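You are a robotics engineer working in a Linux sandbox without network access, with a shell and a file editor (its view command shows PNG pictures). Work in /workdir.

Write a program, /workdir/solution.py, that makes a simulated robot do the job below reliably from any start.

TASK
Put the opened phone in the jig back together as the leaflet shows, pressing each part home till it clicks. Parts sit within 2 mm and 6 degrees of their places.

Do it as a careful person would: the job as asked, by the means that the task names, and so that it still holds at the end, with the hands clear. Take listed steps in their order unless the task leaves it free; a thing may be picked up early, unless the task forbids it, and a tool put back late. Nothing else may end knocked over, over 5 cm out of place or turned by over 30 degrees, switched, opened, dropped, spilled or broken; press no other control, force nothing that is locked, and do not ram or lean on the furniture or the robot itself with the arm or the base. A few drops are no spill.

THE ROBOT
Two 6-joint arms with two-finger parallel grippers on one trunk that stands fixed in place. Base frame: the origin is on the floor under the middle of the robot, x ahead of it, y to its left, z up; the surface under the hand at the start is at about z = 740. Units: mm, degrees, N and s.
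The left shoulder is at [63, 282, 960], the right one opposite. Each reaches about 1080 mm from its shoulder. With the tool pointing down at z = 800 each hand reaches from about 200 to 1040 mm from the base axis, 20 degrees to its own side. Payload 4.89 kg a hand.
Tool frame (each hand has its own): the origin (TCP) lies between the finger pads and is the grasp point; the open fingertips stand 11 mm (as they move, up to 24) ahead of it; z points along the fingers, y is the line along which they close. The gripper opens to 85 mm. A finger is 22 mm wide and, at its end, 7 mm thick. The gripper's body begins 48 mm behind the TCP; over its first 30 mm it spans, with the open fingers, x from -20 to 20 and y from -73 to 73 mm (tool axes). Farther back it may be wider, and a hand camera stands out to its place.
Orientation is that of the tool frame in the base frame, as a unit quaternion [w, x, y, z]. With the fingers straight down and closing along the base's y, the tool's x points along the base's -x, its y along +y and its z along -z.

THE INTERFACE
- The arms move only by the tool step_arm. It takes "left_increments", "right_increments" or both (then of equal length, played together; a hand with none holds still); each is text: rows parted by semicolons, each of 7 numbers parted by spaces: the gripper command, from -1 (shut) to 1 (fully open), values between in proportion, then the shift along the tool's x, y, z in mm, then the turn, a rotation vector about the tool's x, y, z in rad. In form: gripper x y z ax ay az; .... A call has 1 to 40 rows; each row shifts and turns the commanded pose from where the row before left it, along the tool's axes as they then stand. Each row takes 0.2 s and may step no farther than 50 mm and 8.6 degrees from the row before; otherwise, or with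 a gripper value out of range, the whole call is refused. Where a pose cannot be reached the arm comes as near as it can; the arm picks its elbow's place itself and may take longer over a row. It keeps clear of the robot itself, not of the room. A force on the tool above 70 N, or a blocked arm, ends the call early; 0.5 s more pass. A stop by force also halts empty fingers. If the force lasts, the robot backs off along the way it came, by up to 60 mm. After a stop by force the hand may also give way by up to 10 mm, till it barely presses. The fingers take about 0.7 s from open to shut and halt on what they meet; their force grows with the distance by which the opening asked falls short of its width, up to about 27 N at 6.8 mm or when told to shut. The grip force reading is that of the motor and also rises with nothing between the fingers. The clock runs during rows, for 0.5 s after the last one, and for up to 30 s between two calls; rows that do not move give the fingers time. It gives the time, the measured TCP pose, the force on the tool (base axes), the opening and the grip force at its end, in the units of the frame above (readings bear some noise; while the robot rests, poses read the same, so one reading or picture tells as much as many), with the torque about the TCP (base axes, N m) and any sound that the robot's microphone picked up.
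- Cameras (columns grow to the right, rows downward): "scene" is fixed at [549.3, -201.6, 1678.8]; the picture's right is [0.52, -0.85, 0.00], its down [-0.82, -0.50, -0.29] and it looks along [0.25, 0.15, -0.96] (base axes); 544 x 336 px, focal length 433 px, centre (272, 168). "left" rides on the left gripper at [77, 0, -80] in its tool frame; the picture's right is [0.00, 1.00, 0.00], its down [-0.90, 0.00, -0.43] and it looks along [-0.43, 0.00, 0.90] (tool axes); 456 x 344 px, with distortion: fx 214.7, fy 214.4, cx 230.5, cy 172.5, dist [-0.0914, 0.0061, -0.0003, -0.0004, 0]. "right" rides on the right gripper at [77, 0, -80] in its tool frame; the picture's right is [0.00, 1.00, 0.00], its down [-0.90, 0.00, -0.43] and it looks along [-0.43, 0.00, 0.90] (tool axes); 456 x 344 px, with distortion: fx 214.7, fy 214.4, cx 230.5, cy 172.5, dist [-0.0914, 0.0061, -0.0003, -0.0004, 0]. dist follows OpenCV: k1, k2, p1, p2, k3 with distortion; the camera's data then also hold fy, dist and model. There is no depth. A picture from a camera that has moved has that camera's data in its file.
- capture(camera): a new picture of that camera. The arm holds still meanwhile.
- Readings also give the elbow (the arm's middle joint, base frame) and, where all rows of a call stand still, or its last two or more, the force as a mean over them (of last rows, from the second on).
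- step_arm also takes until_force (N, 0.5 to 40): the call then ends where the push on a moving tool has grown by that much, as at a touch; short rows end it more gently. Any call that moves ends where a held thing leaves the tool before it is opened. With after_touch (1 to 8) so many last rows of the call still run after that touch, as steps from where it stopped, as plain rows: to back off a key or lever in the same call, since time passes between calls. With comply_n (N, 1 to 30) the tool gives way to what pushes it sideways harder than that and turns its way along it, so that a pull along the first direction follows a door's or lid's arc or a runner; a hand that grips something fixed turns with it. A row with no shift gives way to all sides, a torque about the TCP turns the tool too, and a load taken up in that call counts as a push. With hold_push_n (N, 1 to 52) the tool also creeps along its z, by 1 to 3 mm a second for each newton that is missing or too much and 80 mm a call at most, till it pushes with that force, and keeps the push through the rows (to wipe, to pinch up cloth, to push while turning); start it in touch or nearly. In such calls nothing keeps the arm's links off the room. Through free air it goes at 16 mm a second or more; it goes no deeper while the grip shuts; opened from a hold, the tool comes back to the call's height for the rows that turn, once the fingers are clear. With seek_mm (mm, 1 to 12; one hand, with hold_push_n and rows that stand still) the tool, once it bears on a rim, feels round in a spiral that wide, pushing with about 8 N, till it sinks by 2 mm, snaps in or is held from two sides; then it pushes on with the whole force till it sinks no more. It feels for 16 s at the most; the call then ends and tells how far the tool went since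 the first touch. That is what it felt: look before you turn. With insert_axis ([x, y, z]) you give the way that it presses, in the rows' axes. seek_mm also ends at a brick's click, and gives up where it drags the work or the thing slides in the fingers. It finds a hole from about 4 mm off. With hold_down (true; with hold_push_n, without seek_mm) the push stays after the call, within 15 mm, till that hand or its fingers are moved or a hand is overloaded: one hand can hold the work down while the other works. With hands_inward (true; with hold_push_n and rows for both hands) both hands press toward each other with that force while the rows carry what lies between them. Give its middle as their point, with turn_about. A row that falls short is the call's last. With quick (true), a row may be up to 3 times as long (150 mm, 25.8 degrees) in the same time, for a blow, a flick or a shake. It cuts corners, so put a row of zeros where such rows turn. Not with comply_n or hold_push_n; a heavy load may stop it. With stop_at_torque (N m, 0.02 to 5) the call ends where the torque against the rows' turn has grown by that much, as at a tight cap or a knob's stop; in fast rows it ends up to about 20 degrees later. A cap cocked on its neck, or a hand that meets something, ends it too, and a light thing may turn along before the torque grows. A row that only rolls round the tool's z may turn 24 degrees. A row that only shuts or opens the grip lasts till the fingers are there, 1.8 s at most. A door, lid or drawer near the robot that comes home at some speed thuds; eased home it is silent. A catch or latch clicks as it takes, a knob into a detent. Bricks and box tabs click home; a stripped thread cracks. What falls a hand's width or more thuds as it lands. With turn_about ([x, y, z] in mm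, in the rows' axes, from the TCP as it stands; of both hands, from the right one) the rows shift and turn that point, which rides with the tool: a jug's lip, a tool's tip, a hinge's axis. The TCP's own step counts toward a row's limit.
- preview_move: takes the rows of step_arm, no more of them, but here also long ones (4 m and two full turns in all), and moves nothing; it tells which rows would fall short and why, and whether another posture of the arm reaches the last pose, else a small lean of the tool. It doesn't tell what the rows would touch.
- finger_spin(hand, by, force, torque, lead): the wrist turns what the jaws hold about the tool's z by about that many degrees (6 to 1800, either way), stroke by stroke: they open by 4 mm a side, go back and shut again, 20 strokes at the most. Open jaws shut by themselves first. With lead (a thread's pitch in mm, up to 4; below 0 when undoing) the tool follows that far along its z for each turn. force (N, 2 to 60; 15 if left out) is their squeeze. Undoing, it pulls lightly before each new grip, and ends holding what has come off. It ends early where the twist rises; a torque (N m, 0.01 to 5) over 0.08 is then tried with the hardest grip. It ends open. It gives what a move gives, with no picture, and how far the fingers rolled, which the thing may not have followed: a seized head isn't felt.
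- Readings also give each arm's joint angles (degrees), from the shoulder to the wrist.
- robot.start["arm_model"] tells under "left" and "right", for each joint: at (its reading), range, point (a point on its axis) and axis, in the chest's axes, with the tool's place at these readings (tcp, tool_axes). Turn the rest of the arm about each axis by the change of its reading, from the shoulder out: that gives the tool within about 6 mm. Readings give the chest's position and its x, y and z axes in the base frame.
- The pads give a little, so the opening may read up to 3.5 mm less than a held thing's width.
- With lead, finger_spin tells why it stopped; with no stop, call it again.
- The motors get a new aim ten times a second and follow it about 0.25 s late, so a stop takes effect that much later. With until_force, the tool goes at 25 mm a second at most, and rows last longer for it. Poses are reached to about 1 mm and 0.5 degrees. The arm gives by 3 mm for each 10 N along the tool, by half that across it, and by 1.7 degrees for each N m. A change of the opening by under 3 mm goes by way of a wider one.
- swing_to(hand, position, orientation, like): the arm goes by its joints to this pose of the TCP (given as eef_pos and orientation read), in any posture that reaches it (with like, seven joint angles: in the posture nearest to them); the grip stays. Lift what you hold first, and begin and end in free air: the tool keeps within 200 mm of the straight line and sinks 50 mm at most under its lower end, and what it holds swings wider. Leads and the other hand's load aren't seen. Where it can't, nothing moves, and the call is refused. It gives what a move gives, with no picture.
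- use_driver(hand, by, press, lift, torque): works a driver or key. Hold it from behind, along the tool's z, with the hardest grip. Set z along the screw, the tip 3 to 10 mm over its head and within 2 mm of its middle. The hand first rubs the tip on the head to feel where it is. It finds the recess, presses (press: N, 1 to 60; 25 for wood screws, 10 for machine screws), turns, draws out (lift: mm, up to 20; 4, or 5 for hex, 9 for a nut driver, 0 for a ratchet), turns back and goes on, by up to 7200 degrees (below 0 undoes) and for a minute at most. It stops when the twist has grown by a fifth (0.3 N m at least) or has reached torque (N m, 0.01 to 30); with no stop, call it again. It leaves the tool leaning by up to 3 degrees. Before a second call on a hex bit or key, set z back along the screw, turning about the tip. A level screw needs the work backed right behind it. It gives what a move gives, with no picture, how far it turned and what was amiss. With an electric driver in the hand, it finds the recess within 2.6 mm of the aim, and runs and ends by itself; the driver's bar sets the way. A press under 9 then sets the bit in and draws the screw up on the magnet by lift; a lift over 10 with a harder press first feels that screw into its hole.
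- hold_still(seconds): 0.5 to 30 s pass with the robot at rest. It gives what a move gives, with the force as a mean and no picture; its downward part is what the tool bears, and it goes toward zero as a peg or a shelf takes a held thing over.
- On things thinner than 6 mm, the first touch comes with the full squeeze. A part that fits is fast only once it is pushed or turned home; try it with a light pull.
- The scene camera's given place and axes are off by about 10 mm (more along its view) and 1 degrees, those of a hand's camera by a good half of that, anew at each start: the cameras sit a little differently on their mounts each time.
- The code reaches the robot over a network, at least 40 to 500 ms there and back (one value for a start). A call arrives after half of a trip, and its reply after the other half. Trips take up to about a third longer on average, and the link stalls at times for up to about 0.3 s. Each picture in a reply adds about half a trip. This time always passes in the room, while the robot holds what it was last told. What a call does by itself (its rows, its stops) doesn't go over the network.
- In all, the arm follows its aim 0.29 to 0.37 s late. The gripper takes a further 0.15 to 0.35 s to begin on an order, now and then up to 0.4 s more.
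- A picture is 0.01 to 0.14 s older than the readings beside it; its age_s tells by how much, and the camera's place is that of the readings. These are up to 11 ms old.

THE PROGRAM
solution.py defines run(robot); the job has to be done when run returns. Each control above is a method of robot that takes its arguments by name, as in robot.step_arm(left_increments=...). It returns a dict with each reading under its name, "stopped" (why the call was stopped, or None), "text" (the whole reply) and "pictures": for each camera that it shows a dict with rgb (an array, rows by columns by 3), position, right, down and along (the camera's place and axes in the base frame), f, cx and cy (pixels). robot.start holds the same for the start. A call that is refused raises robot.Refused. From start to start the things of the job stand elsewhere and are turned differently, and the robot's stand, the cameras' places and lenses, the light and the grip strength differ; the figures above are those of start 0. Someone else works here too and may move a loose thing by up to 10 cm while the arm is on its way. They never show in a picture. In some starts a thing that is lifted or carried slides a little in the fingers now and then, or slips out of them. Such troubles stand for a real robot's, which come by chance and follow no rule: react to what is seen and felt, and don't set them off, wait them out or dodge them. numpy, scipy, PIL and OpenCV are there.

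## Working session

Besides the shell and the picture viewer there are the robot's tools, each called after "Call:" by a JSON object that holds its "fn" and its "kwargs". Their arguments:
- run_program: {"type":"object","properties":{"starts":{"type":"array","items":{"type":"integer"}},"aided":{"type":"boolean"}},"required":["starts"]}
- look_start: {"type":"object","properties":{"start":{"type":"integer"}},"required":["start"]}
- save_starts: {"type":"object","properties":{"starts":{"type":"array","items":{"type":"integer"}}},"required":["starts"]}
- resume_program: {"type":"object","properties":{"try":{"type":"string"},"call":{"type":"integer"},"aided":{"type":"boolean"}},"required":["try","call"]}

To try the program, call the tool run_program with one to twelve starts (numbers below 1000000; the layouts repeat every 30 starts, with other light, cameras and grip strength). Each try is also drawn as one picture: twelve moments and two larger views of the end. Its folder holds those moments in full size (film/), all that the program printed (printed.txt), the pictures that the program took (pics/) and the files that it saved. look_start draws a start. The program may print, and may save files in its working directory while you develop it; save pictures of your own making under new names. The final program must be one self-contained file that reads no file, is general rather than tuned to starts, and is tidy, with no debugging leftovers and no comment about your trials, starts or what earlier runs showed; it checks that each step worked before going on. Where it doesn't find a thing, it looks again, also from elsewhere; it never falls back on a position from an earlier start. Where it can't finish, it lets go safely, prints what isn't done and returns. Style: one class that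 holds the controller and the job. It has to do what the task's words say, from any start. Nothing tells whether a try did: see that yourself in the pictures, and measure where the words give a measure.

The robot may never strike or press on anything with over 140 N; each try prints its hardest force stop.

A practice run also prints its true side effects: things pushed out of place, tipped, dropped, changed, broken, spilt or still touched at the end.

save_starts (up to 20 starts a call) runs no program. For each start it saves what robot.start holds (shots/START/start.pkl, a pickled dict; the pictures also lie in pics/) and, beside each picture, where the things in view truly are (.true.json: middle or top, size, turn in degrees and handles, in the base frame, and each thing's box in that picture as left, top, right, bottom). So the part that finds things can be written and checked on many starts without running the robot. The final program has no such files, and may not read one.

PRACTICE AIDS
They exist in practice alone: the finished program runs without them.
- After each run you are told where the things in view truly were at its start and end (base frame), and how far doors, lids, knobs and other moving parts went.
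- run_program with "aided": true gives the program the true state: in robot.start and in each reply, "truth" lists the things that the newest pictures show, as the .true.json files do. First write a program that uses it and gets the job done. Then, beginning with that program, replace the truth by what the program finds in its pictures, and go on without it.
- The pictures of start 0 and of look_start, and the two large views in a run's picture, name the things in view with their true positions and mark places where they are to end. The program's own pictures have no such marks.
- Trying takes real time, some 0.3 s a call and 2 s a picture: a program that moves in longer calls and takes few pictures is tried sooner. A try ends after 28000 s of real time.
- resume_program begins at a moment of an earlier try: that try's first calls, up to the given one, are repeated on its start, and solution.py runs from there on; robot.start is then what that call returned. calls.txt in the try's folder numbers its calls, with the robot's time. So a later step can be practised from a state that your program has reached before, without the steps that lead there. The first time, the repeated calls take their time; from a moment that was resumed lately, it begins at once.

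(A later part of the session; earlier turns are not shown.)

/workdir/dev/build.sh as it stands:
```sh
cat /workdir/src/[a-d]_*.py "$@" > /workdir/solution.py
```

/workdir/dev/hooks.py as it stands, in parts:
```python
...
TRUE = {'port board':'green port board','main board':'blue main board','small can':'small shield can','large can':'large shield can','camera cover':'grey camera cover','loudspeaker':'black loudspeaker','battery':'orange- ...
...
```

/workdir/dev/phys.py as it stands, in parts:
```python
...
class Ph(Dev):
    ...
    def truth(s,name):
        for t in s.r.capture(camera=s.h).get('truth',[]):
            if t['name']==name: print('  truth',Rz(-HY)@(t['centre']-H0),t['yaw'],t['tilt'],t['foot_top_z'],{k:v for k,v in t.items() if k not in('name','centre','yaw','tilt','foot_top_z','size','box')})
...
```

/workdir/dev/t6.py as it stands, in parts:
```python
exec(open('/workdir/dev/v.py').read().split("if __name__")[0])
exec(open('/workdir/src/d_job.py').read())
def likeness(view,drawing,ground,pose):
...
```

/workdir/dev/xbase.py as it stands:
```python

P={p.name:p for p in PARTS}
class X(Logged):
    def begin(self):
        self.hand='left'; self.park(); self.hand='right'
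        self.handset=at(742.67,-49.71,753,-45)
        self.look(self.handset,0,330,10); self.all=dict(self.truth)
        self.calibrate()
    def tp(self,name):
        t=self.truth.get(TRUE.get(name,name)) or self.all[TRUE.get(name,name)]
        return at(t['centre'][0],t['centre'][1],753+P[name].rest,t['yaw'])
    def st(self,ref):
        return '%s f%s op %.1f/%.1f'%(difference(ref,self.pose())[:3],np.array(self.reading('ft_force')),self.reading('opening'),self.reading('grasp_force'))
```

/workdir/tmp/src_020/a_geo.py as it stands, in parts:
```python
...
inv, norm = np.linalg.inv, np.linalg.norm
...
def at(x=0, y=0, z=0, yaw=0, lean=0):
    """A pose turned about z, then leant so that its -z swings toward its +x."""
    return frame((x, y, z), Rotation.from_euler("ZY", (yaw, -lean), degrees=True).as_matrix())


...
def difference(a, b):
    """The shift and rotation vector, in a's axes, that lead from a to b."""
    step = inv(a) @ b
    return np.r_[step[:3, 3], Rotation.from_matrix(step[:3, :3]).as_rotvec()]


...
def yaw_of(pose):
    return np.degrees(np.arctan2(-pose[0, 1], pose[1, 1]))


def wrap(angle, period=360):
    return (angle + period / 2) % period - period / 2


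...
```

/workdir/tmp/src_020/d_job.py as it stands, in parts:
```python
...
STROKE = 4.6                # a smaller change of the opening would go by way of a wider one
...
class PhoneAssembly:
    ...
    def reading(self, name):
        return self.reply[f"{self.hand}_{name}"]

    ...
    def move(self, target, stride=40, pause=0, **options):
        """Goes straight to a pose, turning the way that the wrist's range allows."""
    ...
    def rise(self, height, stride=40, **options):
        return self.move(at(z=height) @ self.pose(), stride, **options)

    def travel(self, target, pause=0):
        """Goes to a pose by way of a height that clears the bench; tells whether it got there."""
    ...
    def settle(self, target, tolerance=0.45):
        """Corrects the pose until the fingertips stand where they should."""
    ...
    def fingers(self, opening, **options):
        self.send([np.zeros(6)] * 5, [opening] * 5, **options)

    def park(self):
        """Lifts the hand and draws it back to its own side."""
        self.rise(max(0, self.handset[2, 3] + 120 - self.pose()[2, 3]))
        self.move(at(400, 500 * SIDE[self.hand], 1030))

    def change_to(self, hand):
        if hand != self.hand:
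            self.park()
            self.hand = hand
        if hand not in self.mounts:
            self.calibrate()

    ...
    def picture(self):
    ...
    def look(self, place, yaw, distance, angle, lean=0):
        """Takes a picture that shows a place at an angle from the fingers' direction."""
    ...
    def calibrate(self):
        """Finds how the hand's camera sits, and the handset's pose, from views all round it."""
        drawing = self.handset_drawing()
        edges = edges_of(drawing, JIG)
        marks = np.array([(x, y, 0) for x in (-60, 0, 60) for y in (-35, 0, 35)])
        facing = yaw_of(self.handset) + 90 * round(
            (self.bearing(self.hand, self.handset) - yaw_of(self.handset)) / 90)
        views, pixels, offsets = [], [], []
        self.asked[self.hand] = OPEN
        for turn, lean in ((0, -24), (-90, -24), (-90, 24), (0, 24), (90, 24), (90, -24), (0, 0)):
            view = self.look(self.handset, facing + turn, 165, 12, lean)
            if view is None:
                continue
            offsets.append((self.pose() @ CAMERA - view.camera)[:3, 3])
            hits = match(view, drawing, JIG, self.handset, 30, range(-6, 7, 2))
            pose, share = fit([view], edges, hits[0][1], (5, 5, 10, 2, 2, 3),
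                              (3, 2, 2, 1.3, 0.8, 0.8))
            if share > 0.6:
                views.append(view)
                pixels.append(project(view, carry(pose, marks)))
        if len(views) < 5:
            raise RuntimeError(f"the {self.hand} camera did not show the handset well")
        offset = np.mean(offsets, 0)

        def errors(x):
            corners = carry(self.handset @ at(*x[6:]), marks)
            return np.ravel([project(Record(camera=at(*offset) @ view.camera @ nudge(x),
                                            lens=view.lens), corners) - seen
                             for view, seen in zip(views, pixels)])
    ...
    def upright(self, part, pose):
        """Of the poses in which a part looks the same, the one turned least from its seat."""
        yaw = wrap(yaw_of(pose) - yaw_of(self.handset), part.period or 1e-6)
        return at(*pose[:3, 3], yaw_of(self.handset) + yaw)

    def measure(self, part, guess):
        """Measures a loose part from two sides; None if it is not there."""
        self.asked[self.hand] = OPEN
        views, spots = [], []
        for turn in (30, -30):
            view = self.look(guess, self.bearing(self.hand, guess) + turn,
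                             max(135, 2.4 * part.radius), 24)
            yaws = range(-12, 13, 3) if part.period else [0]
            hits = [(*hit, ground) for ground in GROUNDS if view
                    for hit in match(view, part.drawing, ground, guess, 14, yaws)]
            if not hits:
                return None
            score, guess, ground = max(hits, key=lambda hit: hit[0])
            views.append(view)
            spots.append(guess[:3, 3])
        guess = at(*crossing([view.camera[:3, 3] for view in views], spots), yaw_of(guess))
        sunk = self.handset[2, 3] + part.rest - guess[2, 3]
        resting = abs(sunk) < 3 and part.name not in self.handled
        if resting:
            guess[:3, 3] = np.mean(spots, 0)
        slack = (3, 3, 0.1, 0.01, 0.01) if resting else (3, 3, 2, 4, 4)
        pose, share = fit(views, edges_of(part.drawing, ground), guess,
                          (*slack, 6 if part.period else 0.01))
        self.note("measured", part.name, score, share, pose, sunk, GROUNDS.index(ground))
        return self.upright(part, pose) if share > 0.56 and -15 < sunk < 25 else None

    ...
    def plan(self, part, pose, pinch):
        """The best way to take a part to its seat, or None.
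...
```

```bash
cd /workdir && python3 - <<'E'
s=open('src/d_job.py').read()
s=s.replace('''        for turn, lean in ((0, -24), (-90, -24), (-90, 24), (0, 24), (90, 24), (90, -24), (0, 0)):
            view = self.look(self.handset, facing + turn, 165, 12, lean)
''','''        for turn, lean, aside in ((0, -24, 0), (-90, -24, 0), (-90, 24, 0), (0, 24, 0),
                                  (90, 24, 0), (90, -24, 0), (0, -8, 70), (0, -8, -70)):
            place = at(*self.handset[:3, 3], facing + turn) @ at(y=aside)
            view = self.look(place, facing + turn, 165, 12, lean)
''').replace('if len(views) < 5:','if len(views) < 6:')
s=s.replace("if share > 0.56 and -15","if score + share > 1.2 and -15")
open('src/d_job.py','w').write(s)
E
cat > dev/x5.py <<'E'
def run(robot):
    j=X(robot); j.begin(); rng=np.random.default_rng(int(abs(robot.start['left_eef_pos'][0])*10))
    H=j.handset
    for name,grips in (('small camera',[(0,8,5,0)]),('earpiece',[(0,14,5.5,0)]),('port board',[(90,14,0,0),(90,14,0,-7),(0,38,-3,0)]),('coin motor',[(90,10,0,0)]),('small can',[(90,13,0,0)]),('large can',[(90,22,0,2)])):
        part=P[name]; j.truth={}; j.look(j.tp(name),yaw_of(H)+90,135,24)
        home=j.upright(part,j.tp(name)); pose=j.measure(part,home)
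        if pose is None: continue
        home=pose
        for k in range(15 if len(grips)>1 else 10):
            style=['now','light','regrip','regripnow'][rng.integers(4)]; depth=[3.3,4.2][rng.integers(2)]; gi=rng.integers(len(grips))
            part.grips=[grips[gi]]; globals()['DEPTH']=depth
            way=j.plan(part,pose,False)
            if way is None: continue
            j.change_to(way.hand); w=way.width; target=way.lies@way.grip
            j.asked[j.hand]=w+7
            if norm((j.pose()-target)[:2,3])>12 or abs(wrap(yaw_of(j.pose())-yaw_of(target)))>15: j.travel(at(z=7)@target)
            else: j.fingers(w+7)
            j.move(target,2); j.settle(target)
            pre={'now':1.3,'light':2.6,'regrip':2.6,'regripnow':2.6}[style]
            j.fingers(w+pre); j.fingers(w+pre-STROKE)
            if style.startswith('regrip'):
                pre=2.8 if style=='regrip' else 1.3
                j.fingers(w+5.2 if style=='regrip' else w+6); 
                if style!='regrip': j.fingers(w+pre)
                j.fingers(w+pre-STROKE)
            e=difference(target,j.pose())[:3]; op,gf=j.reading('opening'),j.reading('grasp_force')
            back=at(*(home-pose)[:2,3],2.5)@target
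            back=at(*home[:2,3],0)@at(yaw=wrap(yaw_of(home)-yaw_of(pose))*(part.period>0))@at(*-home[:2,3],0)@back
            j.rise(8,3); j.move(back,3); j.settle(back); j.picture(); t1=j.truth[TRUE.get(name,name)]
            j.fingers(j.reading('opening')+STROKE); j.picture(); t2=j.truth[TRUE.get(name,name)]
            print('CYC',name,'|',style,depth,gi,'lean %.0f'%np.degrees(np.arccos(way.grip[2,2])),'e',e,'op',op,gf,'tilt',t1['tilt'],t1['foot_top_z'][0]-753,'move',np.subtract(t2['centre'],t1['centre'])[:2],'dyaw',wrap(t2['yaw']-t1['yaw']),'end',t2['tilt'],t2['foot_top_z'][0]-753)
            j.rise(5,3)
            if t2['tilt']>4 or t2['foot_top_z'][0]<752: break
            pose=j.upright(part,j.tp(name)); pose[2,3]=home[2,3]
        j.rise(10)
    j.park(); print('\n'*3000+'end')
E
sh dev/build.sh dev/hooks.py dev/xbase.py dev/x5.py
```

```text
(no output)
```

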